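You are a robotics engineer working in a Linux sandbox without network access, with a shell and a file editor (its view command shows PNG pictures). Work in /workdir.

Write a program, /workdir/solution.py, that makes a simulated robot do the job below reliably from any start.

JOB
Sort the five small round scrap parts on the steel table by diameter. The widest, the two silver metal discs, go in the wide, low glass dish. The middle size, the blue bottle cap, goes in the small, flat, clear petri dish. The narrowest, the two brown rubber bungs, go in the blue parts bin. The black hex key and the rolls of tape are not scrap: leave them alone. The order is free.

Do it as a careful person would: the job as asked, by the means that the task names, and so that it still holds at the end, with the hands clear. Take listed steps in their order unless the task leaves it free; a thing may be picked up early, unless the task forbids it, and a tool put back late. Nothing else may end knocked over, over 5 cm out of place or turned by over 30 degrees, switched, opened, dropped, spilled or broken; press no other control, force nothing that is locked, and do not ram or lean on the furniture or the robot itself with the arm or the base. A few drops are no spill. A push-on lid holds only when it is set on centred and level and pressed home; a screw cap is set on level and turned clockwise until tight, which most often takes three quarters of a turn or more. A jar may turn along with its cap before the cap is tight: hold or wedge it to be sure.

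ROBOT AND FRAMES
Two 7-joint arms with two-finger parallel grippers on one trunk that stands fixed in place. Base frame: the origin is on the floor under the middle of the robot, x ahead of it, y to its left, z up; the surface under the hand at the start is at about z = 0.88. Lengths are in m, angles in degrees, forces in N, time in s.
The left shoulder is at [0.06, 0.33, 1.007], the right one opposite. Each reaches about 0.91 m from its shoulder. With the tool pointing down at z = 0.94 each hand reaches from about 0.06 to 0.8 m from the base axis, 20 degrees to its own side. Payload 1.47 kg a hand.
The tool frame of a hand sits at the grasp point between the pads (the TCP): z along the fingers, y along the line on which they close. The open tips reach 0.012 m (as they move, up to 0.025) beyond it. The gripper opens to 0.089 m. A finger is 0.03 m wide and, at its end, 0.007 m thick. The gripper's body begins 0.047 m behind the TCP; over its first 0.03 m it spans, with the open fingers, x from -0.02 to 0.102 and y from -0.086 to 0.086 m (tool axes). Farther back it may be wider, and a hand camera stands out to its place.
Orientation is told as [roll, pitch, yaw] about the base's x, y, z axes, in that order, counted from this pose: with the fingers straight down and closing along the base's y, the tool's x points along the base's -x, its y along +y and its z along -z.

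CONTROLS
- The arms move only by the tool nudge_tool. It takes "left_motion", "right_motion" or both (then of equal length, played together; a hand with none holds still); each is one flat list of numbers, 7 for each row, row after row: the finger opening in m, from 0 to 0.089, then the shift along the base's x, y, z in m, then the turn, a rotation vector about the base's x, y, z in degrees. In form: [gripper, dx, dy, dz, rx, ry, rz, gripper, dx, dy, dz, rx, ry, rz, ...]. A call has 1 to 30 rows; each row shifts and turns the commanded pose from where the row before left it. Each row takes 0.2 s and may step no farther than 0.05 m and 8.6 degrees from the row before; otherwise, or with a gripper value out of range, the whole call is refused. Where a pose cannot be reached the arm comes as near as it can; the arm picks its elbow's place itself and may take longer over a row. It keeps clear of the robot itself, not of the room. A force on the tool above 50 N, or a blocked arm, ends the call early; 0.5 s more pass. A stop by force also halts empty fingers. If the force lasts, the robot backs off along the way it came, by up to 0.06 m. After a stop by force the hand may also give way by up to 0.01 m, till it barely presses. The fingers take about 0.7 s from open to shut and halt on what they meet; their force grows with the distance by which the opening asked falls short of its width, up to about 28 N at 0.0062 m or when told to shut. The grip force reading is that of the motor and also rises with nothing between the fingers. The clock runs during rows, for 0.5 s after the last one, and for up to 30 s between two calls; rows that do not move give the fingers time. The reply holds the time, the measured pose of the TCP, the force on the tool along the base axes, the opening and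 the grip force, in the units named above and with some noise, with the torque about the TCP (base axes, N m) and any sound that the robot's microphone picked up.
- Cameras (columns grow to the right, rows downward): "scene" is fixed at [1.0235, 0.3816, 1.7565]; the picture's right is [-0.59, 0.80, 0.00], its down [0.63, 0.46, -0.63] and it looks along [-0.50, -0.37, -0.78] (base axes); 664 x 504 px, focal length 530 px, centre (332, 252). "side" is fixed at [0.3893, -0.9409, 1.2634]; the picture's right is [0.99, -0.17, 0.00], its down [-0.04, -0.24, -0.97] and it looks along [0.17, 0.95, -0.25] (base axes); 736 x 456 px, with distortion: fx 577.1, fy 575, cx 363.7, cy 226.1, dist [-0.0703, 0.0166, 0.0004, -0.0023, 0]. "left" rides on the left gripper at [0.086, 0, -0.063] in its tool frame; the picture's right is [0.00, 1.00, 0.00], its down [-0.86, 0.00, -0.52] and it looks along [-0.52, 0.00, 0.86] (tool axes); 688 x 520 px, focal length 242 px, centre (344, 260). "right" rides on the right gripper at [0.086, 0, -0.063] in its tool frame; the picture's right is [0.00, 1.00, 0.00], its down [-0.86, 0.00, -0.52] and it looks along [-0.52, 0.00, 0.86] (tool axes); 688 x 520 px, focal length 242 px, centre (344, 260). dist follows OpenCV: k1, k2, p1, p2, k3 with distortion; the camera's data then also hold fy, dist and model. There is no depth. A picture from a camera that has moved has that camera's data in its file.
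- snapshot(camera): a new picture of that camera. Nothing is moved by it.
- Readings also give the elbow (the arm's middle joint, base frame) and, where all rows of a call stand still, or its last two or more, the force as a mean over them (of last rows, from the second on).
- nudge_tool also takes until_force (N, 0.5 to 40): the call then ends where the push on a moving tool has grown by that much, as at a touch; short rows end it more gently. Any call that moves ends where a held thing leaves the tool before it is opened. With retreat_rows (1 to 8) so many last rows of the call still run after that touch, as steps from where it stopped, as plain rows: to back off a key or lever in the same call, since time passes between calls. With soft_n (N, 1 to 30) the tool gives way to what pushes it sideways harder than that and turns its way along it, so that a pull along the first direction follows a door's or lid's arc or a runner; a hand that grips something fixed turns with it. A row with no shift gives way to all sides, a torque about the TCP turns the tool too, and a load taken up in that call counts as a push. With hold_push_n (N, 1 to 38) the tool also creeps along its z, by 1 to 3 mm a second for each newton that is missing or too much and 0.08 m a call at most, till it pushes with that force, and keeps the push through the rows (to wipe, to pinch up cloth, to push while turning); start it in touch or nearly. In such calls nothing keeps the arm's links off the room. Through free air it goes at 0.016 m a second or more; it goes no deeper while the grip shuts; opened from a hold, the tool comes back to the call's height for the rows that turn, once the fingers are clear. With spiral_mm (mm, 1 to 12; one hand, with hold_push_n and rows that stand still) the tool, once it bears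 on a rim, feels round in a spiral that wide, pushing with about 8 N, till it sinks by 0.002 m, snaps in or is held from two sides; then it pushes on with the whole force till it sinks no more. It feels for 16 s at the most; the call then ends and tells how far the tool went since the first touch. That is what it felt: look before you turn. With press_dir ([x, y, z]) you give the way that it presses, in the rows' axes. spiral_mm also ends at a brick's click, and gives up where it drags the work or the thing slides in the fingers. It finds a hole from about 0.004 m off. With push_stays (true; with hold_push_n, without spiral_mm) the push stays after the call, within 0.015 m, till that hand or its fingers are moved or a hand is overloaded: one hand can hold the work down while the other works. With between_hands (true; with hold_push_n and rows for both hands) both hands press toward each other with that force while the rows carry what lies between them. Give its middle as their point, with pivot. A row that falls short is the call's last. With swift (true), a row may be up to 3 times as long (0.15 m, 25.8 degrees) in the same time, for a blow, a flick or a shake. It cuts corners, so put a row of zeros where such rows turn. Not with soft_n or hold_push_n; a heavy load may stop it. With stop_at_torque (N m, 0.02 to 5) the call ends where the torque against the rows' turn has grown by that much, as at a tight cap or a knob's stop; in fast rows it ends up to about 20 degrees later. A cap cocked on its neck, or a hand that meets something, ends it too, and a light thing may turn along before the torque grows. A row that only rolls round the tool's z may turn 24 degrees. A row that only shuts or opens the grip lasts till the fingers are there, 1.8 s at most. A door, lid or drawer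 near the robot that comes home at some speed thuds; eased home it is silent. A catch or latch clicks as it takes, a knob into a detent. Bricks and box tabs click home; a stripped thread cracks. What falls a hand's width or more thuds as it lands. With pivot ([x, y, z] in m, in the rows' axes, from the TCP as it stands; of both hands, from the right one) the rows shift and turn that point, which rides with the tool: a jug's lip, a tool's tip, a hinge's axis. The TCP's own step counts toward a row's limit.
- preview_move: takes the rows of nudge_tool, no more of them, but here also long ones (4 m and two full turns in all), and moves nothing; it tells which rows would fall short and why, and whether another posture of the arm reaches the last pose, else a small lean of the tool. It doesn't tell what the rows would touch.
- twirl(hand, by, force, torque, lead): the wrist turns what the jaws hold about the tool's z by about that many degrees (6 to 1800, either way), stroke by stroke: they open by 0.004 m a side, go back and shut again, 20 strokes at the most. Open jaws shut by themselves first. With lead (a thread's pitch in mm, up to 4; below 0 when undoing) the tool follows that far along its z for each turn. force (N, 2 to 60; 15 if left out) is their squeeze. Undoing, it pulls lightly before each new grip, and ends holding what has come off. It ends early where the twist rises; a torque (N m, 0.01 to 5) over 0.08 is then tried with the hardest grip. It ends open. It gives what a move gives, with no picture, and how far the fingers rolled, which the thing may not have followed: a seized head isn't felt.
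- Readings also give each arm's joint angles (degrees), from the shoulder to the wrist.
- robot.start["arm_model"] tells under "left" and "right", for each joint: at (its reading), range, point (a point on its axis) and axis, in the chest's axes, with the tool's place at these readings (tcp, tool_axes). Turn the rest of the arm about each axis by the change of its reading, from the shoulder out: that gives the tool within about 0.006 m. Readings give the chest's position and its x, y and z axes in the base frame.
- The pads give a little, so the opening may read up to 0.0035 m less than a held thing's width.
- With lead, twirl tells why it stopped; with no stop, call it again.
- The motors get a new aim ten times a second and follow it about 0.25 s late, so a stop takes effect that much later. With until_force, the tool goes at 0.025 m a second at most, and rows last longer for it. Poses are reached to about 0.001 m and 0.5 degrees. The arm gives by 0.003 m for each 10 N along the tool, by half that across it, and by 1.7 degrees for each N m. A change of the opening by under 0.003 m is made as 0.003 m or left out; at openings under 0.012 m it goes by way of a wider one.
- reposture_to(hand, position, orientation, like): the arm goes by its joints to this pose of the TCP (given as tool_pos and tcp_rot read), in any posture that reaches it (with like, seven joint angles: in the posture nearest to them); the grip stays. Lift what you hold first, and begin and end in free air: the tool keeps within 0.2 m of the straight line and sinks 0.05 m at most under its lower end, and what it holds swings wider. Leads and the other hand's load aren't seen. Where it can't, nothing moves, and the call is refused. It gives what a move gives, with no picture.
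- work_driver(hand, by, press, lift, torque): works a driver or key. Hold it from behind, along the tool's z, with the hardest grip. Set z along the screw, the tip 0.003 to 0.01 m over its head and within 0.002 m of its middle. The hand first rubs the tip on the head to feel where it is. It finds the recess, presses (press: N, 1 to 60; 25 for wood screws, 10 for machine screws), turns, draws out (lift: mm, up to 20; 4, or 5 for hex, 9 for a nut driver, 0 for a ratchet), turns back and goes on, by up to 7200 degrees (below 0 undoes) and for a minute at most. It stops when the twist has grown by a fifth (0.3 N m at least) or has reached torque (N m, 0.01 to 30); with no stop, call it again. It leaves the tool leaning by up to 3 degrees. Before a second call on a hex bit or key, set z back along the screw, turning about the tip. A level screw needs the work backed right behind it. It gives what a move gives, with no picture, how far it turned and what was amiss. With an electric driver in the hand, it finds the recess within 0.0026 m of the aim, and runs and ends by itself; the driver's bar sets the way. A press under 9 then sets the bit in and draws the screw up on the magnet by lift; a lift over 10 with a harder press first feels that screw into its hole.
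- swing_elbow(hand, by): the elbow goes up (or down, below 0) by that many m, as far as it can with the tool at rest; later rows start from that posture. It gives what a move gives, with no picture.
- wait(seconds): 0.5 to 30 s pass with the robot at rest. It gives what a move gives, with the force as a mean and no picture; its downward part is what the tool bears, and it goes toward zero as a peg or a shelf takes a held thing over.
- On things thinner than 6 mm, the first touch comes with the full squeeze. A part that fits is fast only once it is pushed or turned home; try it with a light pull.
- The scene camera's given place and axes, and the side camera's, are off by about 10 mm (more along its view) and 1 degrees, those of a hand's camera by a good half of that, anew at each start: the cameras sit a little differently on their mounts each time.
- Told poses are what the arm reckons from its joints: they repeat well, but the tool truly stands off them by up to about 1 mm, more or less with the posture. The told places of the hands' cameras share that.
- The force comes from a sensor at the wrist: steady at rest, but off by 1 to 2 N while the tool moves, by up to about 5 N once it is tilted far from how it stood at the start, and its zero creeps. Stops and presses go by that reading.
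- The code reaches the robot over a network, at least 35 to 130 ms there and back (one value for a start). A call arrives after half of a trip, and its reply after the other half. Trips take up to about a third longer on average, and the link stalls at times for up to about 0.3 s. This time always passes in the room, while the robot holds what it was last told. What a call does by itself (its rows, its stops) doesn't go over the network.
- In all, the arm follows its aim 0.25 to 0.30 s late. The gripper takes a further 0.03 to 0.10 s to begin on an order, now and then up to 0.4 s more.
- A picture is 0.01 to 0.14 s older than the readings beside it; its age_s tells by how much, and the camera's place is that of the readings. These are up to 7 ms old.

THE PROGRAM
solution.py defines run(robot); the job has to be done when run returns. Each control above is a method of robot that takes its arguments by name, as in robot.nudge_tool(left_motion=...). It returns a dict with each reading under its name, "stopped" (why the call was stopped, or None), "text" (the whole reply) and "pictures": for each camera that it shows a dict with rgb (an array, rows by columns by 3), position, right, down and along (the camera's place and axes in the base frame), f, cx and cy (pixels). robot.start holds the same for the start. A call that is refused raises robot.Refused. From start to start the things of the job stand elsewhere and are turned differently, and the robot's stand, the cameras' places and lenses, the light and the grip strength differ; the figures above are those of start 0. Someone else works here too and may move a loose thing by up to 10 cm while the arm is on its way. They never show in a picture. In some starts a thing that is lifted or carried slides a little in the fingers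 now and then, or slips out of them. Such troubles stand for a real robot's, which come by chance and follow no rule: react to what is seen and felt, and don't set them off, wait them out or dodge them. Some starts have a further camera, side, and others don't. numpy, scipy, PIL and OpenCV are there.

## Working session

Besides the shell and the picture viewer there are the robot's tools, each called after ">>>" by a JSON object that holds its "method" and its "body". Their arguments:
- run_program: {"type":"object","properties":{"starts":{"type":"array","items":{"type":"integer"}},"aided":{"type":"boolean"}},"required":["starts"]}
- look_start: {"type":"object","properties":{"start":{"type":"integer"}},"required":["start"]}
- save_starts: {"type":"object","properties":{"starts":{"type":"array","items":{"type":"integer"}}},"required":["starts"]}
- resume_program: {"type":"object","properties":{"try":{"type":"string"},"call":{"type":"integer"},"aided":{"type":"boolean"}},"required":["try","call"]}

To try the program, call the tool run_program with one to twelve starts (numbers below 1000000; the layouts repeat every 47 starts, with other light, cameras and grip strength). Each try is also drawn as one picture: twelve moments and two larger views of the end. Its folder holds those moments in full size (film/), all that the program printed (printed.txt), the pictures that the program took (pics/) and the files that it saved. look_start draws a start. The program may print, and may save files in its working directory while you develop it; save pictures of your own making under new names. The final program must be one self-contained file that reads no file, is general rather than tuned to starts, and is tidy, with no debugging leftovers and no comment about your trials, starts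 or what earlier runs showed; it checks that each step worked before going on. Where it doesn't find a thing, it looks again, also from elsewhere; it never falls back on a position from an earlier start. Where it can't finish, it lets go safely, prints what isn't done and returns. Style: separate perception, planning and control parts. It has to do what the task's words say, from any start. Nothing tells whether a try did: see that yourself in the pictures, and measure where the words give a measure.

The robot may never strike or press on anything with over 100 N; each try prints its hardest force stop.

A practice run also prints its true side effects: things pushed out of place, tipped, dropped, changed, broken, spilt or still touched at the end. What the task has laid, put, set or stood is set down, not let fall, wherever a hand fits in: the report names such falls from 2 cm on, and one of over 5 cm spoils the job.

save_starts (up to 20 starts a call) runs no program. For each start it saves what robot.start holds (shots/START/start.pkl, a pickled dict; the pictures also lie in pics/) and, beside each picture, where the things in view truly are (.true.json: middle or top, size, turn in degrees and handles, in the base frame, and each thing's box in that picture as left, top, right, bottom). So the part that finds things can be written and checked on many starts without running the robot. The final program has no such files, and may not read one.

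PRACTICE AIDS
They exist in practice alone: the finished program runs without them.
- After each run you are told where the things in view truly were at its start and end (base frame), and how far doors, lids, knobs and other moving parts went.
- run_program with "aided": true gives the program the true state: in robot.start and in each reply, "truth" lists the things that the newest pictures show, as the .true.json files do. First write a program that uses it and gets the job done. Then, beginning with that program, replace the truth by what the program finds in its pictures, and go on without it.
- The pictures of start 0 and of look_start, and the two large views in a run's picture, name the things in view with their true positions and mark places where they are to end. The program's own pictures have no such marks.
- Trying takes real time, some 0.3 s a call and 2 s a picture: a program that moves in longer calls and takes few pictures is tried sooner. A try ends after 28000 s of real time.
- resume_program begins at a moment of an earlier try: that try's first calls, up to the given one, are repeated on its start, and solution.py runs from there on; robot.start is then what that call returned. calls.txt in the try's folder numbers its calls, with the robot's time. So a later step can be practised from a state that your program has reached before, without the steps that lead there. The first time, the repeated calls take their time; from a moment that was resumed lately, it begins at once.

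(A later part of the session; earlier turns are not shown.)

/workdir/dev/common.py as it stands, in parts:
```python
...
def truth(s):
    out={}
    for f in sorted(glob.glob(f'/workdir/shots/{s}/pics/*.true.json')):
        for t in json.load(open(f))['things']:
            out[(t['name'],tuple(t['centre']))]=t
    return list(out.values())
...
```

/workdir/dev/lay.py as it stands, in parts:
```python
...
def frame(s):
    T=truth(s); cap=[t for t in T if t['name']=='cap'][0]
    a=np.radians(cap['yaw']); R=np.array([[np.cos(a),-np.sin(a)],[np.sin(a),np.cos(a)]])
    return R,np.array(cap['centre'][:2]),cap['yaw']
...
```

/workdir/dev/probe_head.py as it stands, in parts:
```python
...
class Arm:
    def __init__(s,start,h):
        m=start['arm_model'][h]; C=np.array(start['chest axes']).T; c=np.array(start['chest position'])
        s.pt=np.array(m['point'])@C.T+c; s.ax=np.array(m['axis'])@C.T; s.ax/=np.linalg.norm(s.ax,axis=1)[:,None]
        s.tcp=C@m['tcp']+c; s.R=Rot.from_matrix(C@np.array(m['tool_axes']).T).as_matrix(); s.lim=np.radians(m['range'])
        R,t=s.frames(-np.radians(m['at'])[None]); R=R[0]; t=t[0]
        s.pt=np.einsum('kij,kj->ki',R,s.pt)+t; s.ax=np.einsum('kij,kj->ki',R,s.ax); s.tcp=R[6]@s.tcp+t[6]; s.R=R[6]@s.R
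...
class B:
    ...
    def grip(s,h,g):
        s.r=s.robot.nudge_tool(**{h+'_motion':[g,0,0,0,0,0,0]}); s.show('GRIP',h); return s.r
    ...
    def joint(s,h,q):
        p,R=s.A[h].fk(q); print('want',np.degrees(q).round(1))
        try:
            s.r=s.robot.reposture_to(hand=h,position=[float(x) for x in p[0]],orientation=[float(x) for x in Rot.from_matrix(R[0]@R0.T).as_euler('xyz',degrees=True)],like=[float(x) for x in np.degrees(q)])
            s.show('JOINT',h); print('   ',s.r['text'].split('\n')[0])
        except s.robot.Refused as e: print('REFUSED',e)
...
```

View /workdir/view/a.png

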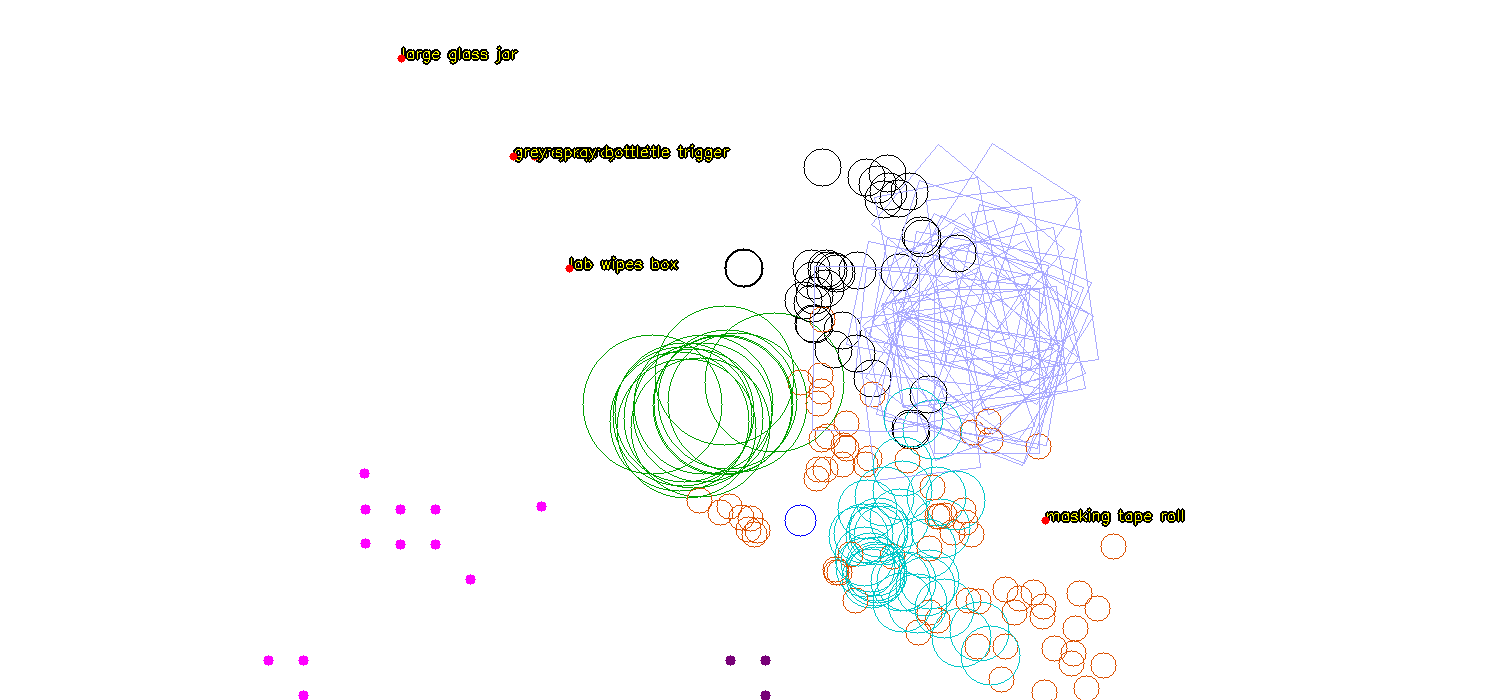

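```bash
mkdir -p /workdir/dev/src; cd /workdir/dev/src; cat > 00_base.py <<'E'
"""Sorts five round scrap parts by diameter: discs to the glass dish, cap to the petri dish, bungs to the bin.

The program has three parts. Perception fits the known shapes to the pictures, keeps the cameras
calibrated and maps the clutter. Planning finds grasps, places and collision-free routes for the
whole arm. Control moves the hands, and checks every step by sight and by feel.

Lengths are in metres and angles in radians, except in the calls to the robot.
"""
import itertools
from dataclasses import dataclass, field, replace

import cv2
import numpy as np
from scipy import ndimage
from scipy.optimize import least_squares
from scipy.spatial import cKDTree
from scipy.spatial.transform import Rotation

# ======================================================================================
# The job, and the shapes of the things and of the robot
# ======================================================================================

TABLE = 0.88
UP = np.array([0.0, 0.0, 1.0])
SIDES = ("left", "right")
DEG = np.pi / 180

HOME = {"disc": "dish", "cap": "petri", "bung": "bin"}
COUNT = {"bin": 1, "cap": 1, "bung": 2, "dish": 1, "disc": 2, "petri": 1}

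# Round things as circles (radius, height above the foot), from the foot upward.
RINGS = {
    "bung": ((0.0195, 0.0), (0.0145, 0.031)),
    "cap": ((0.0235, 0.0), (0.0235, 0.026)),
    "disc": ((0.0275, 0.0), (0.0275, 0.003), (0.024, 0.006), (0.012, 0.006), (0.012, 0.020)),
    "petri": ((0.044, 0.0), (0.044, 0.014)),
    "dish": ((0.098, 0.0), (0.100, 0.085)),
}
# The angles from the vertical at which a part's axis can come to rest.
REST_TILTS = {"bung": (0.0, 99 * DEG, np.pi), "cap": (0.0, np.pi / 2), "disc": (0.0, 132 * DEG, np.pi)}
WALL = {"petri": 0.0015, "dish": 0.005, "bin": 0.005}
FLOOR = {"petri": 0.0015, "dish": 0.003, "bin": 0.003}
BIN_HALF = np.array([0.075, 0.1175])   # the low front is at the bin's own -y
BIN_HEIGHT, BIN_LIP, BIN_POST, BIN_LEDGE = 0.125, 0.065, 0.012, 0.014


def rotation_z(angle):
    return Rotation.from_rotvec(np.multiply.outer(angle, UP)).as_matrix()


def wrap(angle):
    return (angle + np.pi) % (2 * np.pi) - np.pi


def box_distance(points, centre, half):
    excess = np.abs(points - centre) - half
    return np.linalg.norm(np.maximum(excess, 0), axis=-1) + np.minimum(excess.max(-1), 0)


def chain(a, b, radius, spacing):
    """Spheres (x, y, z, radius) along a line."""
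    count = int(np.linalg.norm(np.subtract(b, a)) / spacing) + 2
    return [(*point, radius) for point in np.linspace(a, b, count)]


def carry_spheres(spheres, position, rotation):
    """Spheres given in a moving frame, at each of a batch of places of that frame."""
    centres = spheres[:, :3] @ np.swapaxes(rotation, -1, -2) + position[..., None, :]
    return np.concatenate([centres, np.broadcast_to(spheres[:, 3:], centres.shape[:-1] + (1,))], -1)


def height_of(kind):
    return BIN_HEIGHT if kind == "bin" else RINGS[kind][-1][1]


def radius_of(kind):
    return np.hypot(*BIN_HALF) if kind == "bin" else max(radius for radius, _ in RINGS[kind])


def depth_below_centre(kind, axis_z):
    """How far a round thing reaches below its centre when its axis has this vertical component."""
    across = np.sqrt(np.maximum(1 - np.square(axis_z), 0))
    return np.max([r * across - (h - height_of(kind) / 2) * axis_z for r, h in RINGS[kind]], axis=0)


@dataclass(eq=False)
class Thing:
    """A part or a container. `tilt` is the angle of its axis from the vertical, toward `yaw`."""
    kind: str
    xy: np.ndarray
    yaw: float = 0.0
    tilt: float = 0.0
    floor: float = TABLE

    @property
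    def axis(self):
        return rotation_z(self.yaw) @ [np.sin(self.tilt), 0.0, np.cos(self.tilt)]

    @property
    def centre(self):
        depth = BIN_HEIGHT / 2 if self.kind == "bin" else depth_below_centre(self.kind, np.cos(self.tilt))
        return np.array([*self.xy, self.floor + depth])

    def local(self, points):
        """Points in the frame of the thing's foot, turned by its yaw."""
        return (points - [*self.xy, self.floor]) @ rotation_z(self.yaw)

    def inset(self, xy):
        """How far points lie within a container's walls, seen from above (below zero: outside)."""
        offset = (xy - self.xy) @ rotation_z(self.yaw)[:2, :2]
        if self.kind == "bin":
            return (BIN_HALF - np.abs(offset)).min(-1) - WALL["bin"]
        return radius_of(self.kind) - np.linalg.norm(offset, axis=-1) - WALL[self.kind]

    def distance(self, points):
        """Distance from points to a part's body or to a container's walls."""
        p, height = self.local(points), height_of(self.kind)
        if self.kind == "bin":
            (w, l), t = BIN_HALF, WALL["bin"] / 2
            p[..., 0] = np.abs(p[..., 0])
            walls = (((w - t, 0, 0), (t, l, height)),
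                     ((0, l - t, 0), (w, t, height)),
                     ((0, t - l, 0), (w, t, BIN_LIP)),
                     ((w, t - l, 0), (BIN_POST, t, height)),
                     ((0, l, height - 0.015), (w, BIN_LEDGE, 0.008)))
            return np.min([box_distance(p, centre, half) for centre, half in walls], axis=0)
        radial, radius = np.linalg.norm(p[..., :2], axis=-1), radius_of(self.kind)
        if self.kind in WALL:
            half = WALL[self.kind] / 2
            return box_distance(np.stack([radial, p[..., 2]], -1), (radius - half, 0), (half, height))
        if self.tilt:
            return np.linalg.norm(points - self.centre, axis=-1) - np.hypot(radius, height / 2)
        return box_distance(np.stack([radial, p[..., 2]], -1), (0, 0), (radius, height))


OPEN = 0.089
FINGER_HALF_WIDTH = 0.015
CAMERA_MOUNT = np.array([0.086, 0.0, -0.063])
CAMERA_ALONG = np.array([-0.52, 0.0, 0.854])


def finger_swing(gap):
    """Angle of the fingers' parallel links from the tool's axis."""
    return np.arcsin((0.0355 - (OPEN - gap) / 2) / 0.055)


def tip_reach(gap):
    """How far the fingertips stand beyond the TCP."""
    return 0.055 * np.cos(finger_swing(gap)) - 0.030


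def hand_spheres(gap):
    """The gripper with its camera as spheres in the tool frame."""
    tip, swing = tip_reach(gap), finger_swing(gap) + 27.4 * DEG
    spheres = [(0.093, 0, -0.084, 0.021), (0, 0, -0.082, 0.027), (0, 0, -0.108, 0.032), (0, 0, -0.135, 0.037),
               (0, 0, -0.165, 0.041), *chain((0.04, 0, -0.12), (0.072, 0, -0.098), 0.009, 0.02)]
    for s in (-1, 1):
        root = (0, s * (gap / 2 + 0.012), tip - 0.047)
        knuckle = (0, s * (0.035 + 0.047 * np.sin(swing)), -0.091 + 0.047 * np.cos(swing))
        for x, back in itertools.product((-0.0105, 0, 0.0105), (0.005, 0.014, 0.024, 0.034)):
            radius = 0.005 if back < 0.02 else 0.0065
            spheres.append((x, s * (gap / 2 + radius - 0.0005), tip - back, radius))
        spheres += [(x, *root[1:], 0.012) for x in (-0.005, 0.005)]
        spheres += chain(root, knuckle, 0.010, 0.02)[1:] + chain(knuckle, (0, s * 0.035, -0.091), 0.010, 0.02)[1:-1]
        spheres += [(0, s * 0.022, -0.082, 0.027), (0, s * 0.02, -0.108, 0.032), (0, s * 0.043, -0.17, 0.014)]
        spheres += [(-0.046, s * 0.007, z, 0.014) for z in (-0.094, -0.112)]
        for x in (-1, 1):
            spheres += chain((x * 0.011, s * 0.039, -0.058), (x * 0.023, s * 0.034, -0.14), 0.013, 0.021)
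            spheres.append((x * 0.011, s * 0.014, -0.058, 0.013))
    return np.array(spheres)


# The left arm's links as capsules (joint that moves it, ends, radius), from the shoulder with all
# joints at zero. The right arm is its mirror image.
LINKS = (
    (1, (0, 0, 0), (0, -0.075, 0), 0.050), (1, (0, -0.075, 0), (0, -0.07, 0.11), 0.047),
    (1, (0, -0.07, 0.11), (0, 0, 0.11), 0.047), (1, (0, 0, 0.11), (0, 0, 0.19), 0.045),
    (2, (0, 0, 0.19), (0.0525, -0.028, 0.293), 0.045), (2, (0.0525, -0.028, 0.293), (0.0525, 0.068, 0.293), 0.044),
    (3, (0.0525, 0.068, 0.293), (-0.025, 0.06, 0.408), 0.043), (3, (-0.025, 0.06, 0.408), (-0.025, 0, 0.408), 0.045),
    (3, (0.03, 0.05, 0.33), (-0.025, 0, 0.408), 0.040), (3, (-0.025, 0, 0.408), (-0.025, 0, 0.51), 0.043),
    (4, (-0.025, 0, 0.51), (-0.025, 0.048, 0.58), 0.039), (4, (-0.025, 0.048, 0.58), (-0.025, 0.05, 0.6355), 0.041),
    (4, (-0.025, 0, 0.51), (-0.025, 0.02, 0.6355), 0.038),
    (5, (-0.025, -0.022, 0.6355), (-0.101, -0.003, 0.615), 0.042),
    (5, (-0.025, -0.022, 0.6355), (-0.101, -0.003, 0.68), 0.041), (5, (-0.101, 0, 0.615), (-0.101, 0, 0.71), 0.041),
)
E
cat > 20_planning.py <<'E'


# ======================================================================================
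# Planning
# ======================================================================================
#
# A tool pose is (x, y, z, roll, pitch, lean). Roll turns the camera's side away from the line
# from the shoulder, pitch tips the fingers toward the camera's side, lean tips them sideways.

X, Y, Z, ROLL, PITCH, LEAN = range(6)
FINGERS_DOWN = np.diag([1.0, -1.0, -1.0])
WRIST_BACK, WRIST_OFFSET = 0.247, 0.076   # from the TCP to the wrist's centre
WRIST_REACH = 0.6445                      # from the shoulder to there, with the elbow still bent
MIN_ELBOW = 34 * DEG
JOINT_MARGIN = 8 * DEG
MAX_ROLL = 155 * DEG

TOUCH_MARGIN, TOUCH_COMFORT = 0.003, 0.014    # hand to things, on a slow approach
LINK_MARGIN, LINK_COMFORT = 0.008, 0.035      # arm to things
TRAVEL_MARGIN, TRAVEL_COMFORT = 0.012, 0.030  # hand to things, on the way
SWING_MARGIN = 0.04                           # round a change of posture
LAST_STRETCH = 0.015                          # every approach ends with this much straight down
BLOCKED = 100.0                               # costs from here on mean "can't be done"


def tightness(clearance, margin, comfort):
    """Cost of a clearance: none when it is comfortable, BLOCKED when it is under the margin."""
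    short = np.maximum(comfort - clearance, 0) / (comfort - margin)
    return np.where(short > 1, BLOCKED + 10 * short, 3 * short ** 2)


class Arm:
    """Kinematics and body of one arm. Joint angles and poses come in batches."""

    def __init__(self, start, side):
        model, chest = start["arm_model"][side], np.array(start["chest axes"]).T
        origin = np.array(start["chest position"])
        self.side, self.mirror = side, 1 if side == "left" else -1
        self.limits = np.radians(model["range"])
        self.points = np.array(model["point"]) @ chest.T + origin
        self.axes = np.array(model["axis"]) @ chest.T
        self.axes /= np.linalg.norm(self.axes, axis=1, keepdims=True)
        turn, shift = (frame[0] for frame in self.frames(-np.radians([model["at"]])))
        self.points = np.einsum("jab,jb->ja", turn, self.points) + shift
        self.axes = np.einsum("jab,jb->ja", turn, self.axes)
        self.tcp = turn[6] @ (chest @ model["tcp"] + origin) + shift[6]
        self.tcp_axes = Rotation.from_matrix(turn[6] @ chest @ np.array(model["tool_axes"]).T).as_matrix()
        self.shoulder = self.points[0]
        links = [(joint, *sphere) for joint, a, b, radius in LINKS for sphere in chain(a, b, radius, 0.035)]
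        self.link_joints = np.array([link[0] for link in links])
        self.link_spheres = np.array([link[1:] for link in links]) * [1, self.mirror, 1, 1] + [*self.shoulder, 0]

    def frames(self, q):
        """Rotation and shift of everything beyond each joint."""
        turns, shifts = np.empty((len(q), 7, 3, 3)), np.empty((len(q), 7, 3))
        turn, shift = np.eye(3), np.zeros(3)
        for j, (axis, point) in enumerate(zip(self.axes, self.points)):
            cross, angle = np.cross(np.eye(3), axis), q[:, j, None, None]
            step = np.eye(3) + np.sin(angle) * cross + (1 - np.cos(angle)) * (cross @ cross)
            shift = shift + (turn @ (point - step @ point)[..., None])[..., 0]
            turn = turn @ step
            turns[:, j], shifts[:, j] = turn, shift
        return turns, shifts

    def tool(self, q):
        """TCP, tool axes and Jacobian."""
        turns, shifts = self.frames(q)
        position = turns[:, 6] @ self.tcp + shifts[:, 6]
        axes = np.einsum("njab,jb->nja", turns, self.axes)
        points = np.einsum("njab,jb->nja", turns, self.points) + shifts
        jacobian = np.concatenate([np.cross(axes, position[:, None] - points), axes], 2).transpose(0, 2, 1)
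        return position, turns[:, 6] @ self.tcp_axes, jacobian

    def links(self, q):
        """The links as spheres."""
        turns, shifts = (frame[:, self.link_joints] for frame in self.frames(q))
        centres = np.einsum("nsab,sb->nsa", turns, self.link_spheres[:, :3]) + shifts
        return np.concatenate([centres, np.broadcast_to(self.link_spheres[:, 3:], centres.shape[:2] + (1,))], 2)

    def bearing(self, position):
        return np.arctan2(position[..., Y] - self.shoulder[Y], position[..., X] - self.shoulder[X])

    def rotation(self, pose):
        angles = np.stack([self.bearing(pose) + pose[..., ROLL], -pose[..., PITCH], pose[..., LEAN]], -1)
        matrices = Rotation.from_euler("ZYX", angles.reshape(-1, 3)).as_matrix() @ FINGERS_DOWN
        return matrices.reshape(pose.shape[:-1] + (3, 3))

    def pose(self, position, rotation, q):
        yaw, pitch, lean = Rotation.from_matrix(rotation @ FINGERS_DOWN).as_euler("ZYX")
        last_joint = self.mirror * q[6]
        return np.array([*position, last_joint + wrap(yaw - self.bearing(position) - last_joint), -pitch, lean])

    def stretch(self, pose):
        """The least distance from the shoulder at which the wrist can hold these poses."""
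        along = self.rotation(pose)[..., 2]
        offset = self.shoulder - pose[..., :3] + WRIST_BACK * along
        axial = np.sum(offset * along, -1)
        return np.hypot(axial, np.linalg.norm(offset - axial[..., None] * along, axis=-1) - WRIST_OFFSET)

    def pulled_in(self, pose, reach=WRIST_REACH - 0.015):
        """The pose, drawn toward the shoulder until it is in easy reach."""
        pose = pose.copy()
        inward = (self.shoulder - pose[:3])[:2] / np.linalg.norm((self.shoulder - pose[:3])[:2])
        for _ in range(4):
            pose[:2] += inward * max(self.stretch(pose) - reach, 0) * 1.1
        return pose

    def solve(self, q, pose, rounds):
        """Joint angles for poses by the least joint motion from q, and how far they miss."""
        rotation = self.rotation(pose)
        for remaining in range(rounds, -1, -1):
            position, axes, jacobian = self.tool(q)
            turn = Rotation.from_matrix(rotation @ axes.transpose(0, 2, 1)).as_rotvec()
            error = np.concatenate([pose[..., :3] - position, turn], 1)
            if remaining:
                gram = jacobian @ jacobian.transpose(0, 2, 1) + 2e-5 * np.eye(6)
                step = (jacobian.transpose(0, 2, 1) @ np.linalg.solve(gram, error[..., None]))[..., 0]
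                q = q + step * np.minimum(1, 0.3 / (np.abs(step).max(1, keepdims=True) + 1e-9))
                q[:, 3] = np.maximum(q[:, 3], MIN_ELBOW - 5 * DEG)
        return q, np.linalg.norm(error, axis=1)

    def follow(self, q, paths):
        """The postures the arm takes by itself along paths of poses, and where it can't follow."""
        postures, failed = [], []
        for poses in paths.transpose(1, 0, 2):
            q, miss = self.solve(q, poses, 3)
            room = np.minimum(q - self.limits[:, 0], self.limits[:, 1] - q).min(1)
            postures.append(q)
            failed.append((miss > 0.003) | (room < JOINT_MARGIN) | (q[:, 3] < MIN_ELBOW))
        return np.stack(postures, 1), np.stack(failed, 1)

    def postures(self, pose, swivel):
        """Postures for poses, with the elbow swung out of the upright plane by about `swivel`."""
        bend = np.arccos(np.clip(self.stretch(pose) / 0.649, 0, 1))
        q = np.stack([-self.mirror * self.bearing(pose), 1.2 - bend, swivel, 0.4 + 2 * bend, -swivel,
                      np.full(len(pose), 1.0), self.mirror * pose[:, ROLL]], 1)
        return self.solve(q, pose, 18)[0]


class Obstacles:
    """What one arm has to keep clear of."""

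    def __init__(self, things, clutter, robot_spheres):
        self.things, self.clutter = things, clutter
        self.robot = cKDTree(robot_spheres[:, :3])
        self.robot_radii = np.append(robot_spheres[:, 3], 0.0)

    def clearance(self, spheres, table=True):
        """The least gap between any obstacle and each set of spheres."""
        points, radii = spheres[..., :3].reshape(-1, 3), spheres[..., 3].ravel()
        distance = self.clutter.distance(points)
        if table:
            distance = np.minimum(distance, points[:, Z] - TABLE)
        for thing in self.things:
            near = np.flatnonzero(points[:, Z] - radii < thing.floor + height_of(thing.kind) + 0.06)
            near = near[np.abs(points[near, :2] - thing.xy).max(1) - radii[near] < radius_of(thing.kind) + 0.05]
            distance[near] = np.minimum(distance[near], thing.distance(points[near]))
        large = np.flatnonzero(radii > 0.02)
        gap, index = self.robot.query(points[large], distance_upper_bound=0.2)
        distance[large] = np.minimum(distance[large], gap - self.robot_radii[index] - 0.02)
        return (distance - radii).reshape(spheres.shape[:-1]).min(-1)


@dataclass
class Load:
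    """A part as it sits in the fingers, in the tool frame."""
    kind: str
    centre: np.ndarray
    axis: np.ndarray
    width: float
    pitch: float

    def spheres(self):
        across = np.linalg.svd(self.axis[None])[2][1:]
        spheres = []
        for radius, height in RINGS[self.kind][::2 if self.kind == "disc" else 1]:
            level = np.clip(height, 0.004, height_of(self.kind) - 0.004) - height_of(self.kind) / 2
            for angle in np.arange(10) * np.pi / 5:
                rim = (radius - 0.004) * (np.cos(angle) * across[0] + np.sin(angle) * across[1])
                spheres.append((*(self.centre + level * self.axis + rim), 0.005))
        return np.array(spheres)


@dataclass
class Goal:
    """A pose for the tool, the way in from the hover above it, and a posture that suits both."""
    final: np.ndarray
    hover: np.ndarray
    gap: float
    cost: float
    drop: float = 0.0
    posture: np.ndarray = None   # at the hover

    def approach(self):
        """The corners of the way from the hover to the final pose."""
        above = self.final + min(LAST_STRETCH, self.hover[Z] - self.final[Z]) * np.eye(6)[Z]
        return np.array([self.hover, above, self.final])

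    def shifted(self, xy):
        shift = np.array([*xy, 0, 0, 0, 0])
        return replace(self, final=self.final + shift, hover=self.hover + shift)


@dataclass
class Route:
    """Poses to pass through on the way to a goal's hover, perhaps with a change of posture between."""
    goal: Goal
    before: np.ndarray
    swing_to: np.ndarray = None
    after: np.ndarray = ()


def path_progress(corners):
    """Distance along a path of poses, with turns counted by how far they move the hand."""
    steps = np.linalg.norm(np.diff(corners, axis=0) * [1, 1, 1, 0.12, 0.2, 0.2], axis=1)
    return np.concatenate([[0], np.cumsum(steps + 1e-9)])


def resample(corners, count):
    progress = path_progress(corners)
    return np.stack([np.interp(np.linspace(0, progress[-1], count), progress, c) for c in corners.T], 1)


# How each upright part is taken: its width there, and the heights of the fingertips and of the grip.
GRIPS = {"disc": (0.024, 0.0085, 0.016), "cap": (0.047, 0.010, 0.018), "bung": (0.033, 0.009, 0.016)}
RELEASE = {"disc": 0.016, "cap": 0.008, "bung": 0.016}   # how much wider the fingers open to let go
SET_TILT = {"disc": 20 * DEG, "cap": 4 * DEG, "bung": 70 * DEG}   # how far a part may lean as it is set down


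class Planner:
    """Finds goals and routes for one arm among the present obstacles."""

    def __init__(self, arm, obstacles, pose, posture):
        self.arm, self.obstacles, self.pose, self.posture = arm, obstacles, pose, posture
        self.random = np.random.default_rng(0)

    # ---- clearances

    def hand_clearance(self, poses, spheres, table=True):
        return self.obstacles.clearance(carry_spheres(spheres, poses[..., :3], self.arm.rotation(poses)), table)

    def link_clearance(self, postures):
        """Clearance of the links from the obstacles, and of the hand from its own shoulder."""
        q = postures.reshape(-1, 7)
        links, upper = self.arm.links(q), self.arm.link_joints == 1
        hand = carry_spheres(np.array([(0, 0, 0, 0.05), (0, 0, -0.08, 0.08), (0.09, 0, -0.08, 0.02),
                                       (0, 0, -0.17, 0.05), (0, 0, -0.26, 0.05)]), *self.arm.tool(q)[:2])
        gaps = np.linalg.norm(hand[:, :, None, :3] - links[:, None, upper, :3], axis=-1)
        own = (gaps - hand[:, :, None, 3] - links[:, None, upper, 3]).min((1, 2))
        return np.minimum(self.obstacles.clearance(links[:, ~upper]), own).reshape(postures.shape[:-1])

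    def approach_cost(self, postures, goals, spheres, backward=False):
        """Cost of the way between hovers and final poses from these postures, and the postures at its end."""
        paths = np.array([resample(goal.approach(), 14)[::-1 if backward else 1] for goal in goals])
        postures, failed = self.arm.follow(postures, paths)
        cost = tightness(self.link_clearance(postures).min(1), LINK_MARGIN, LINK_COMFORT)
        cost += tightness(self.hand_clearance(paths, spheres, table=False).min(1), TOUCH_MARGIN, TOUCH_COMFORT)
        return cost + BLOCKED * failed.any(1), postures[:, -1]

    # ---- goals

    def search(self, realise, low, high, gap, spheres, rise, count):
        """The best goals over a box of settings, by sampling and sampling again round the best.

        `realise` turns settings into final poses, costs and drops. The last setting slants the
        way in from the vertical (0) to the tool's axis (1).
        """
        low, high = np.array(low), np.array(high)
        settings = np.clip(self.random.uniform(low - 0.05 * (high - low), high, (count, len(low))), low, high)
        for spread in (0.08, 0.03, None):
            final, cost, drop = realise(settings)
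            cost = cost + tightness(WRIST_REACH - self.arm.stretch(final), 0, 0.02) / 2
            cost += 0.1 * np.abs(final[:, ROLL] - self.pose[ROLL]) + 0.1 * final[:, ROLL] ** 2
            keep = np.argsort(cost)[:count // 3]
            touch = tightness(self.hand_clearance(final[keep], spheres, False), TOUCH_MARGIN, TOUCH_COMFORT)
            keep = keep[np.argsort(cost[keep] + touch)[:160]]
            hover, way_cost = self.hovers(final[keep], settings[keep, -1], drop[keep], spheres, rise)
            total = cost[keep] + way_cost
            order = self.varied(np.argsort(total), (settings[keep] - low) / (high - low + 1e-9), 24)
            best = keep[order]
            if spread:
                noise = self.random.normal(size=(40, len(best), len(low))) * spread * (high - low)
                noise[0] = 0
                settings = np.clip(settings[best] + noise, low, high).reshape(-1, len(low))
                count = len(settings)
        goals = [Goal(final[i], hover[k], gap, cost[i], drop[i]) for i, k in zip(best, order) if total[k] < BLOCKED]
        return self.with_postures(goals, spheres)

    @staticmethod
    def varied(order, settings, count):
        """The first entries of `order`, leaving out those nearly alike an earlier one."""
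        chosen = []
        for index in order:
            if len(chosen) < count and all(np.abs(settings[index] - settings[k])[:-1].max() > 0.04 for k in chosen):
                chosen.append(index)
        return np.array(chosen)

    def hovers(self, final, slant, drop, spheres, rise):
        """The lowest free hover, at least `rise` above the floor's level, and the cost of the way down."""
        way = UP * (1 - slant[:, None]) - self.arm.rotation(final)[..., 2] * slant[:, None]
        way[:, :2] /= np.maximum(way[:, 2:], 0.4)
        heights = np.array([0, LAST_STRETCH, 0.03, 0.05, 0.07, 0.09, 0.11, 0.13, 0.15, 0.18, 0.21])
        poses = np.repeat(final[:, None], len(heights), 1)
        poses[..., :2] += way[:, None, :2] * np.maximum(heights - LAST_STRETCH, 0)[:, None]
        poses[..., Z] += heights
        poses[..., ROLL] += wrap(self.arm.bearing(final)[:, None] - self.arm.bearing(poses))
        clearance = self.hand_clearance(poses, spheres, table=False)
        free = (heights + drop[:, None] >= rise - 1e-6) & (clearance > TRAVEL_MARGIN + 0.008)
        level, rows = free.argmax(1), np.arange(len(final))
        on_way = np.arange(len(heights)) <= level[:, None]
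        cost = tightness(np.where(on_way, clearance, 1).min(1), TOUCH_MARGIN, TOUCH_COMFORT)
        cost += BLOCKED * (~free.any(1) | (self.arm.stretch(poses[rows, level]) > WRIST_REACH))
        return poses[rows, level], cost + 2 * heights[level]

    def with_postures(self, goals, spheres):
        """Those goals that the whole arm can take, each with its best posture, cheapest first."""
        if not goals:
            return []
        swivels = np.radians([0, -25, 25, -55, 55, -90, 90, -125, 125])
        many = [goal for goal in goals for _ in swivels]
        postures = self.arm.postures(np.array([goal.final for goal in many]), np.tile(swivels, len(goals)))
        cost, postures = self.approach_cost(postures, many, spheres, backward=True)
        cost = cost.reshape(len(goals), -1) + 0.3 * swivels ** 2
        postures = postures.reshape(len(goals), -1, 7)
        goals = [replace(goal, cost=goal.cost + c.min(), posture=q[c.argmin()])
                 for goal, c, q in zip(goals, cost, postures)]
        return sorted((goal for goal in goals if goal.cost < BLOCKED), key=lambda goal: goal.cost)

    def grasps(self, part):
        """Goals for taking a part; the fingers close level and stay off its support."""
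        width, tip_height, grip_height = GRIPS[part.kind]
        middle = part.centre
        if part.tilt:
            width, tip_height = 2 * radius_of(part.kind), 0.005
            if part.kind == "disc":
                middle = middle - 0.007 * part.axis
            grip_height = max(middle[Z] - part.floor, 0.015)
        lying = 0 < part.tilt < np.pi
        bearing = self.arm.bearing(middle)

        def realise(settings):
            roll, pitch = settings[:, 0], settings[:, 1] * (np.abs(settings[:, 1]) > 4 * DEG)
            sine, cosine = np.sin(np.abs(pitch)) + 1e-9, np.cos(pitch)
            # The part's axis is to halve the pad's level chord at the height of the grip.
            rise = min(grip_height - tip_height, 0.009)
            chord = (-rise * sine / cosine + np.minimum(rise * cosine / sine, 2 * FINGER_HALF_WIDTH / cosine
                                                        - rise * sine / cosine)) / 2
            ahead = np.where(pitch < 0, -1, 1) * (FINGER_HALF_WIDTH * cosine - tip_reach(width) * sine - chord)
            final = np.zeros((len(settings), 6))
            final[:, :2] = middle[:2] + ahead[:, None] * np.stack([np.cos(bearing + roll), np.sin(bearing + roll)], 1)
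            final[:, Z] = part.floor + tip_height + tip_reach(width) * cosine + FINGER_HALF_WIDTH * sine
            final[:, ROLL], final[:, PITCH] = roll + wrap(bearing - self.arm.bearing(final)), pitch
            cost = 2.5 * pitch ** 2 + 0.5 * np.abs(pitch) + self.table_cost(final, spheres, part.floor)
            if lying:
                cost += np.minimum(80 * np.sin(bearing + roll - part.yaw) ** 2, 12)
            return final, cost, np.zeros(len(settings))

        goals = []
        for extra, penalty in ((0.026, 0.0), (0.016, 1.0)):
            if not goals or goals[0].cost > 2.5:
                gap = min(width + extra, OPEN)
                spheres = hand_spheres(gap)
                found = self.search(realise, (-MAX_ROLL, -35 * DEG, 0), (MAX_ROLL, 64 * DEG, 1), gap, spheres, 0.07, 1500)
                goals = sorted(goals + [replace(g, cost=g.cost + penalty) for g in found], key=lambda g: g.cost)
        return goals

    def table_cost(self, poses, spheres, floor):
        """Cost of the hand coming near the floor under it; the fingertips may come nearest."""
        heights = poses[:, Z, None] + self.arm.rotation(poses)[:, 2] @ spheres[:, :3].T - spheres[:, 3] - floor
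        tips = spheres[:, 3] < 0.007
        return (tightness(heights[:, ~tips].min(1), 0.005, TOUCH_COMFORT)
                + tightness(heights[:, tips].min(1), 0.002, 0.004))

    def load(self, part, goal):
        """How a part will sit in the fingers after this grasp."""
        rotation = self.arm.rotation(goal.final)
        width = 2 * radius_of(part.kind) if part.tilt else GRIPS[part.kind][0]
        return Load(part.kind, (part.centre - goal.final[:3]) @ rotation, part.axis @ rotation, width, goal.final[PITCH])

    def places(self, load, middle, half, floor, rise, spot_cost, tilt_limit, max_drop=0.0):
        """Goals for setting a load down within `half` of `middle`, on a floor at that height."""
        gap = load.width + RELEASE[load.kind]
        hand = hand_spheres(gap)
        spheres = np.vstack([hand, load.spheres()])

        def realise(settings):
            x, y, drop, roll, pitch, lean = settings[:, :6].T
            drop = np.maximum(drop, 0)
            final = np.stack([x, y, np.zeros_like(x), roll, pitch, lean], 1)
            rotation, bearing = self.arm.rotation(final), self.arm.bearing(final)
            final[:, Z] = floor + drop + depth_below_centre(load.kind, rotation[:, 2] @ load.axis)
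            final[:, :3] -= rotation @ load.centre
            final[:, ROLL] += wrap(bearing - self.arm.bearing(final))
            tilt = np.hypot(pitch - load.pitch, lean)
            cost = spot_cost(settings[:, :2]) + 2 * (drop > 0) + 250 * drop + self.table_cost(final, hand, floor)
            return final, cost + 0.5 * tilt + 2 * (tilt / tilt_limit) ** 2 + 0.5 * pitch ** 2, drop

        lean = tilt_limit * 0.7 if tilt_limit > 30 * DEG else 0.0
        low = (*(middle - half), -max_drop / 2, -MAX_ROLL, max(load.pitch - tilt_limit, -55 * DEG), -lean, 0)
        high = (*(middle + half), max_drop, MAX_ROLL, min(load.pitch + tilt_limit, 68 * DEG), lean, 1)
        return self.search(realise, low, high, gap, spheres, rise, 12000 if max_drop else 3000)

    def places_in(self, load, container):
        """Goals for setting a load down in a container, well away from its walls."""
        radius = radius_of(load.kind)

        def spot_cost(xy):
            return tightness(container.inset(xy) - radius, 0.006, 0.018)

        half = 0.0 if container.kind == "petri" else radius_of(container.kind) - radius - 0.01
        return self.places(load, container.xy, half, TABLE + FLOOR[container.kind],
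                           max(height_of(container.kind) + 0.02, 0.07), spot_cost, SET_TILT[load.kind],
                           0.09 if container.kind == "bin" else 0.0)

    # ---- routes

    def candidate_paths(self, hover):
        """Paths from the present pose: straight, over the top at several heights, and round by the body."""
        paths = [np.array([self.pose, hover])]
        top = max(self.pose[Z], hover[Z])
        for level in (top, top + 0.04, top + 0.09, top + 0.16, max(top + 0.05, TABLE + 0.46)):
            ends = [self.arm.pulled_in(np.array([*pose[:2], level, *pose[3:]])) if level > pose[Z] else pose
                    for pose in (self.pose, hover)]
            paths.append(np.array([self.pose, *ends, hover]))
            if level > top + 0.05:
                inner = [self.arm.pulled_in(end, 0.40) for end in ends]
                paths.append(np.array([self.pose, ends[0], *inner, ends[1], hover]))
        return paths

    def route(self, goals, spheres, approach_spheres):
        """The best route to one of the goals, or None. `spheres` is the hand as it travels."""
        for first in range(0, min(len(goals), 12), 3):
            options = [(goal, path) for goal in goals[first:first + 3] for path in self.candidate_paths(goal.hover)]
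            route = self.best_route(options, spheres, approach_spheres)
            if route:
                return route
        return None

    def best_route(self, options, spheres, approach_spheres):
        count = 44
        goals, corners = zip(*options)
        paths = np.array([resample(path, count) for path in corners])
        lengths = np.array([path_progress(path)[-1] for path in corners])
        leaving = np.outer(lengths, np.linspace(0, 1, count)) < 0.15

        def along(clearance, margin, comfort, now):
            """Cost at each sample. A tight spot in which the arm already stands may be left."""
            excused = leaving & (clearance > now - 0.003)
            return tightness(np.where(excused, np.maximum(clearance, margin + 0.002), clearance), margin, comfort)

        hand = self.hand_clearance(paths, spheres)
        base = along(hand, TRAVEL_MARGIN, TRAVEL_COMFORT, hand[0, 0]).max(1) + 1.5 * lengths
        base += [goal.cost for goal in goals]

        forward, failed = self.arm.follow(np.tile(self.posture, (len(paths), 1)), paths)
        links = self.link_clearance(forward)
        forward_cost = along(links, LINK_MARGIN, LINK_COMFORT, links[0, 0]) + BLOCKED * (failed & ~leaving)
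        entry_cost = self.approach_cost(forward[:, -1], goals, approach_spheres)[0]
        planned = np.array([goal.posture for goal in goals])
        planned_cost = self.approach_cost(planned, goals, approach_spheres)[0]
        strain = 0.3 * np.linalg.norm(forward[:, -1] - planned, axis=1) ** 2
        direct = base + forward_cost.max(1) + entry_cost - planned_cost + strain
        best = direct.argmin()
        route, cost = Route(goals[best], corners[best]), min(direct[best], BLOCKED)
        if cost < base.min() + 1.0:
            return route if cost < BLOCKED else None

        backward, failed = (values[:, ::-1] for values in self.arm.follow(planned, paths[:, ::-1]))
        back_links = self.link_clearance(backward)
        backward_cost = tightness(back_links, LINK_MARGIN, LINK_COMFORT) + BLOCKED * failed
        swung = np.maximum(np.maximum.accumulate(forward_cost, 1), np.maximum.accumulate(backward_cost[:, ::-1], 1)[:, ::-1])
        swung += base[:, None] + 0.7 + tightness(np.min([hand, links, back_links], 0), SWING_MARGIN, 0.08) / 3
        for best in np.argsort(swung.min(1))[:8]:
            sample = swung[best].argmin()
            if swung[best, sample] < cost and self.can_swing(forward[best, sample], backward[best, sample], spheres):
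                passed = path_progress(corners[best]) < lengths[best] * sample / (count - 1)
                pose = paths[best, sample]
                return Route(goals[best], np.vstack([corners[best][passed], pose]), backward[best, sample],
                             np.vstack([pose, corners[best][~passed]]))
        return route if cost < BLOCKED else None

    def can_swing(self, q_from, q_to, spheres):
        postures = np.linspace(q_from, q_to, 12)
        hand = self.obstacles.clearance(carry_spheres(spheres, *self.arm.tool(postures)[:2]))
        return min(hand.min(), self.link_clearance(postures).min()) > SWING_MARGIN * 0.75
E
cd ..; cat > mk.py <<'E'
import glob,sys,types
def source(skip=()): return ''.join(open(f).read() for f in sorted(glob.glob('/workdir/dev/src/*.py')) if not any(s in f for s in skip))
def module(skip=()):
    open('/workdir/dev/_built.py','w').write(source(skip))
    import importlib,_built; return importlib.reload(_built)
E
cat > tplan.py <<'E'
from common import *; import mk,time,sys
from lay import frame
S=mk.module(); np.set_printoptions(precision=3,suppress=True,linewidth=170)
KIND={'blank flange':'disc','crystallising dish':'dish','cap':'cap','petri dish':'petri','rubber bung':'bung','parts bin':'bin'}
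class TrueClutter:
    def __init__(s,st):
        R,o,y=frame(st); s.box=S.Thing('bin',o+R@[-.327,.357],np.radians(y-11)); s.tape=o+R@[.345,.004]; s.bot=o+R@[-.41,.52]
    def distance(s,P):
        d=S.box_distance(s.box.local(P),(0,0,0),(.08,.07,.35))
        for c,r,h in((s.tape,.065,.05),(s.bot,.06,.31)):
            d=np.minimum(d,S.box_distance(np.c_[np.linalg.norm(P[:,:2]-c,axis=1),P[:,2]-.88],(0,0),(r,h)))
        return d
def things(s): return [S.Thing(KIND[t['name']],np.array(t['centre'][:2]),np.radians(t['yaw']) if t['name']=='parts bin' else 0.) for t in truth(s) if t['name'] in KIND]
def planner(s,side,T,skip):
    st=load(s); A=S.Arm(st,side); q=np.radians(st[side+'_joint angles']); p,R,_=A.tool(q[None])
    return S.Planner(A,S.Obstacles([t for t in T if t is not skip],TrueClutter(s),np.array([[0,0,1.,.04]])),A.pose(p[0],R[0],q),q)
def show(g): return 'none' if not g else 'c%.1f d%.0f r%.0f p%.0f l%.0f g%.0f'%(g[0].cost,g[0].drop*1000,*np.degrees(g[0].final[3:]),g[0].gap*1000)
if __name__=='__main__':
  for s in map(int,sys.argv[1:]):
    T=things(s); t0=time.time()
    for part in T:
        if part.kind not in S.HOME: continue
        home=[t for t in T if t.kind==S.HOME[part.kind]][0]; out=[]
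        for side in S.SIDES:
            P=planner(s,side,T,part)
            if np.linalg.norm(part.xy-P.arm.shoulder[:2])>.93: continue
            g=P.grasps(part)
            if not g: continue
            pl=P.places_in(P.load(part,g[0]),home)
            out.append((g[0].cost+(pl[0].cost if pl else 100),side[0]+' '+show(g)+' -> '+show(pl)))
        out.sort()
        if not out or out[0][0]>4: print(s,part.kind,part.xy,' | '.join(o[1] for o in out))
    print(s,'t %.1f'%(time.time()-t0),flush=True)
E
python3 tplan.py 0 6 12 13
```

```text
0 bung [0.552 0.   ] l c0.2 d0 r-29 p0 l0 g59 -> c14.3 d37 r-116 p-17 l39 g49 | r c0.2 d0 r29 p0 l0 g59 -> c21.2 d68 r3 p37 l-2 g49
0 bung [ 0.505 -0.321] l c0.9 d0 r-5 p24 l0 g59 -> c11.0 d22 r-0 p38 l2 g49 | r c0.2 d0 r29 p-0 l0 g59 -> c21.2 d64 r2 p43 l-3 g49
0 t 12.5
6 bung [ 0.565 -0.028] l c0.2 d0 r-29 p0 l0 g59 -> none | r c0.2 d0 r29 p-0 l0 g59 -> none
6 bung [ 0.6   -0.427] r c0.2 d0 r29 p-0 l0 g59 -> none
6 t 9.5
12 bung [ 0.622 -0.133] r c0.2 d0 r29 p0 l0 g59 -> c15.7 d48 r-9 p34 l13 g49 | l c0.4 d0 r-17 p10 l0 g59 -> none
12 bung [ 0.726 -0.197] r c0.3 d0 r16 p4 l0 g59 -> c11.3 d22 r-39 p27 l46 g49 | l c3.7 d0 r20 p46 l0 g49 -> none
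12 t 11.0
13 bung [ 0.525 -0.289] r c0.2 d0 r29 p-0 l0 g59 -> c5.8 d10 r-62 p5 l34 g49 | l c0.8 d0 r-6 p20 l0 g59 -> c14.2 d47 r0 p26 l-5 g49
13 t 12.2
```

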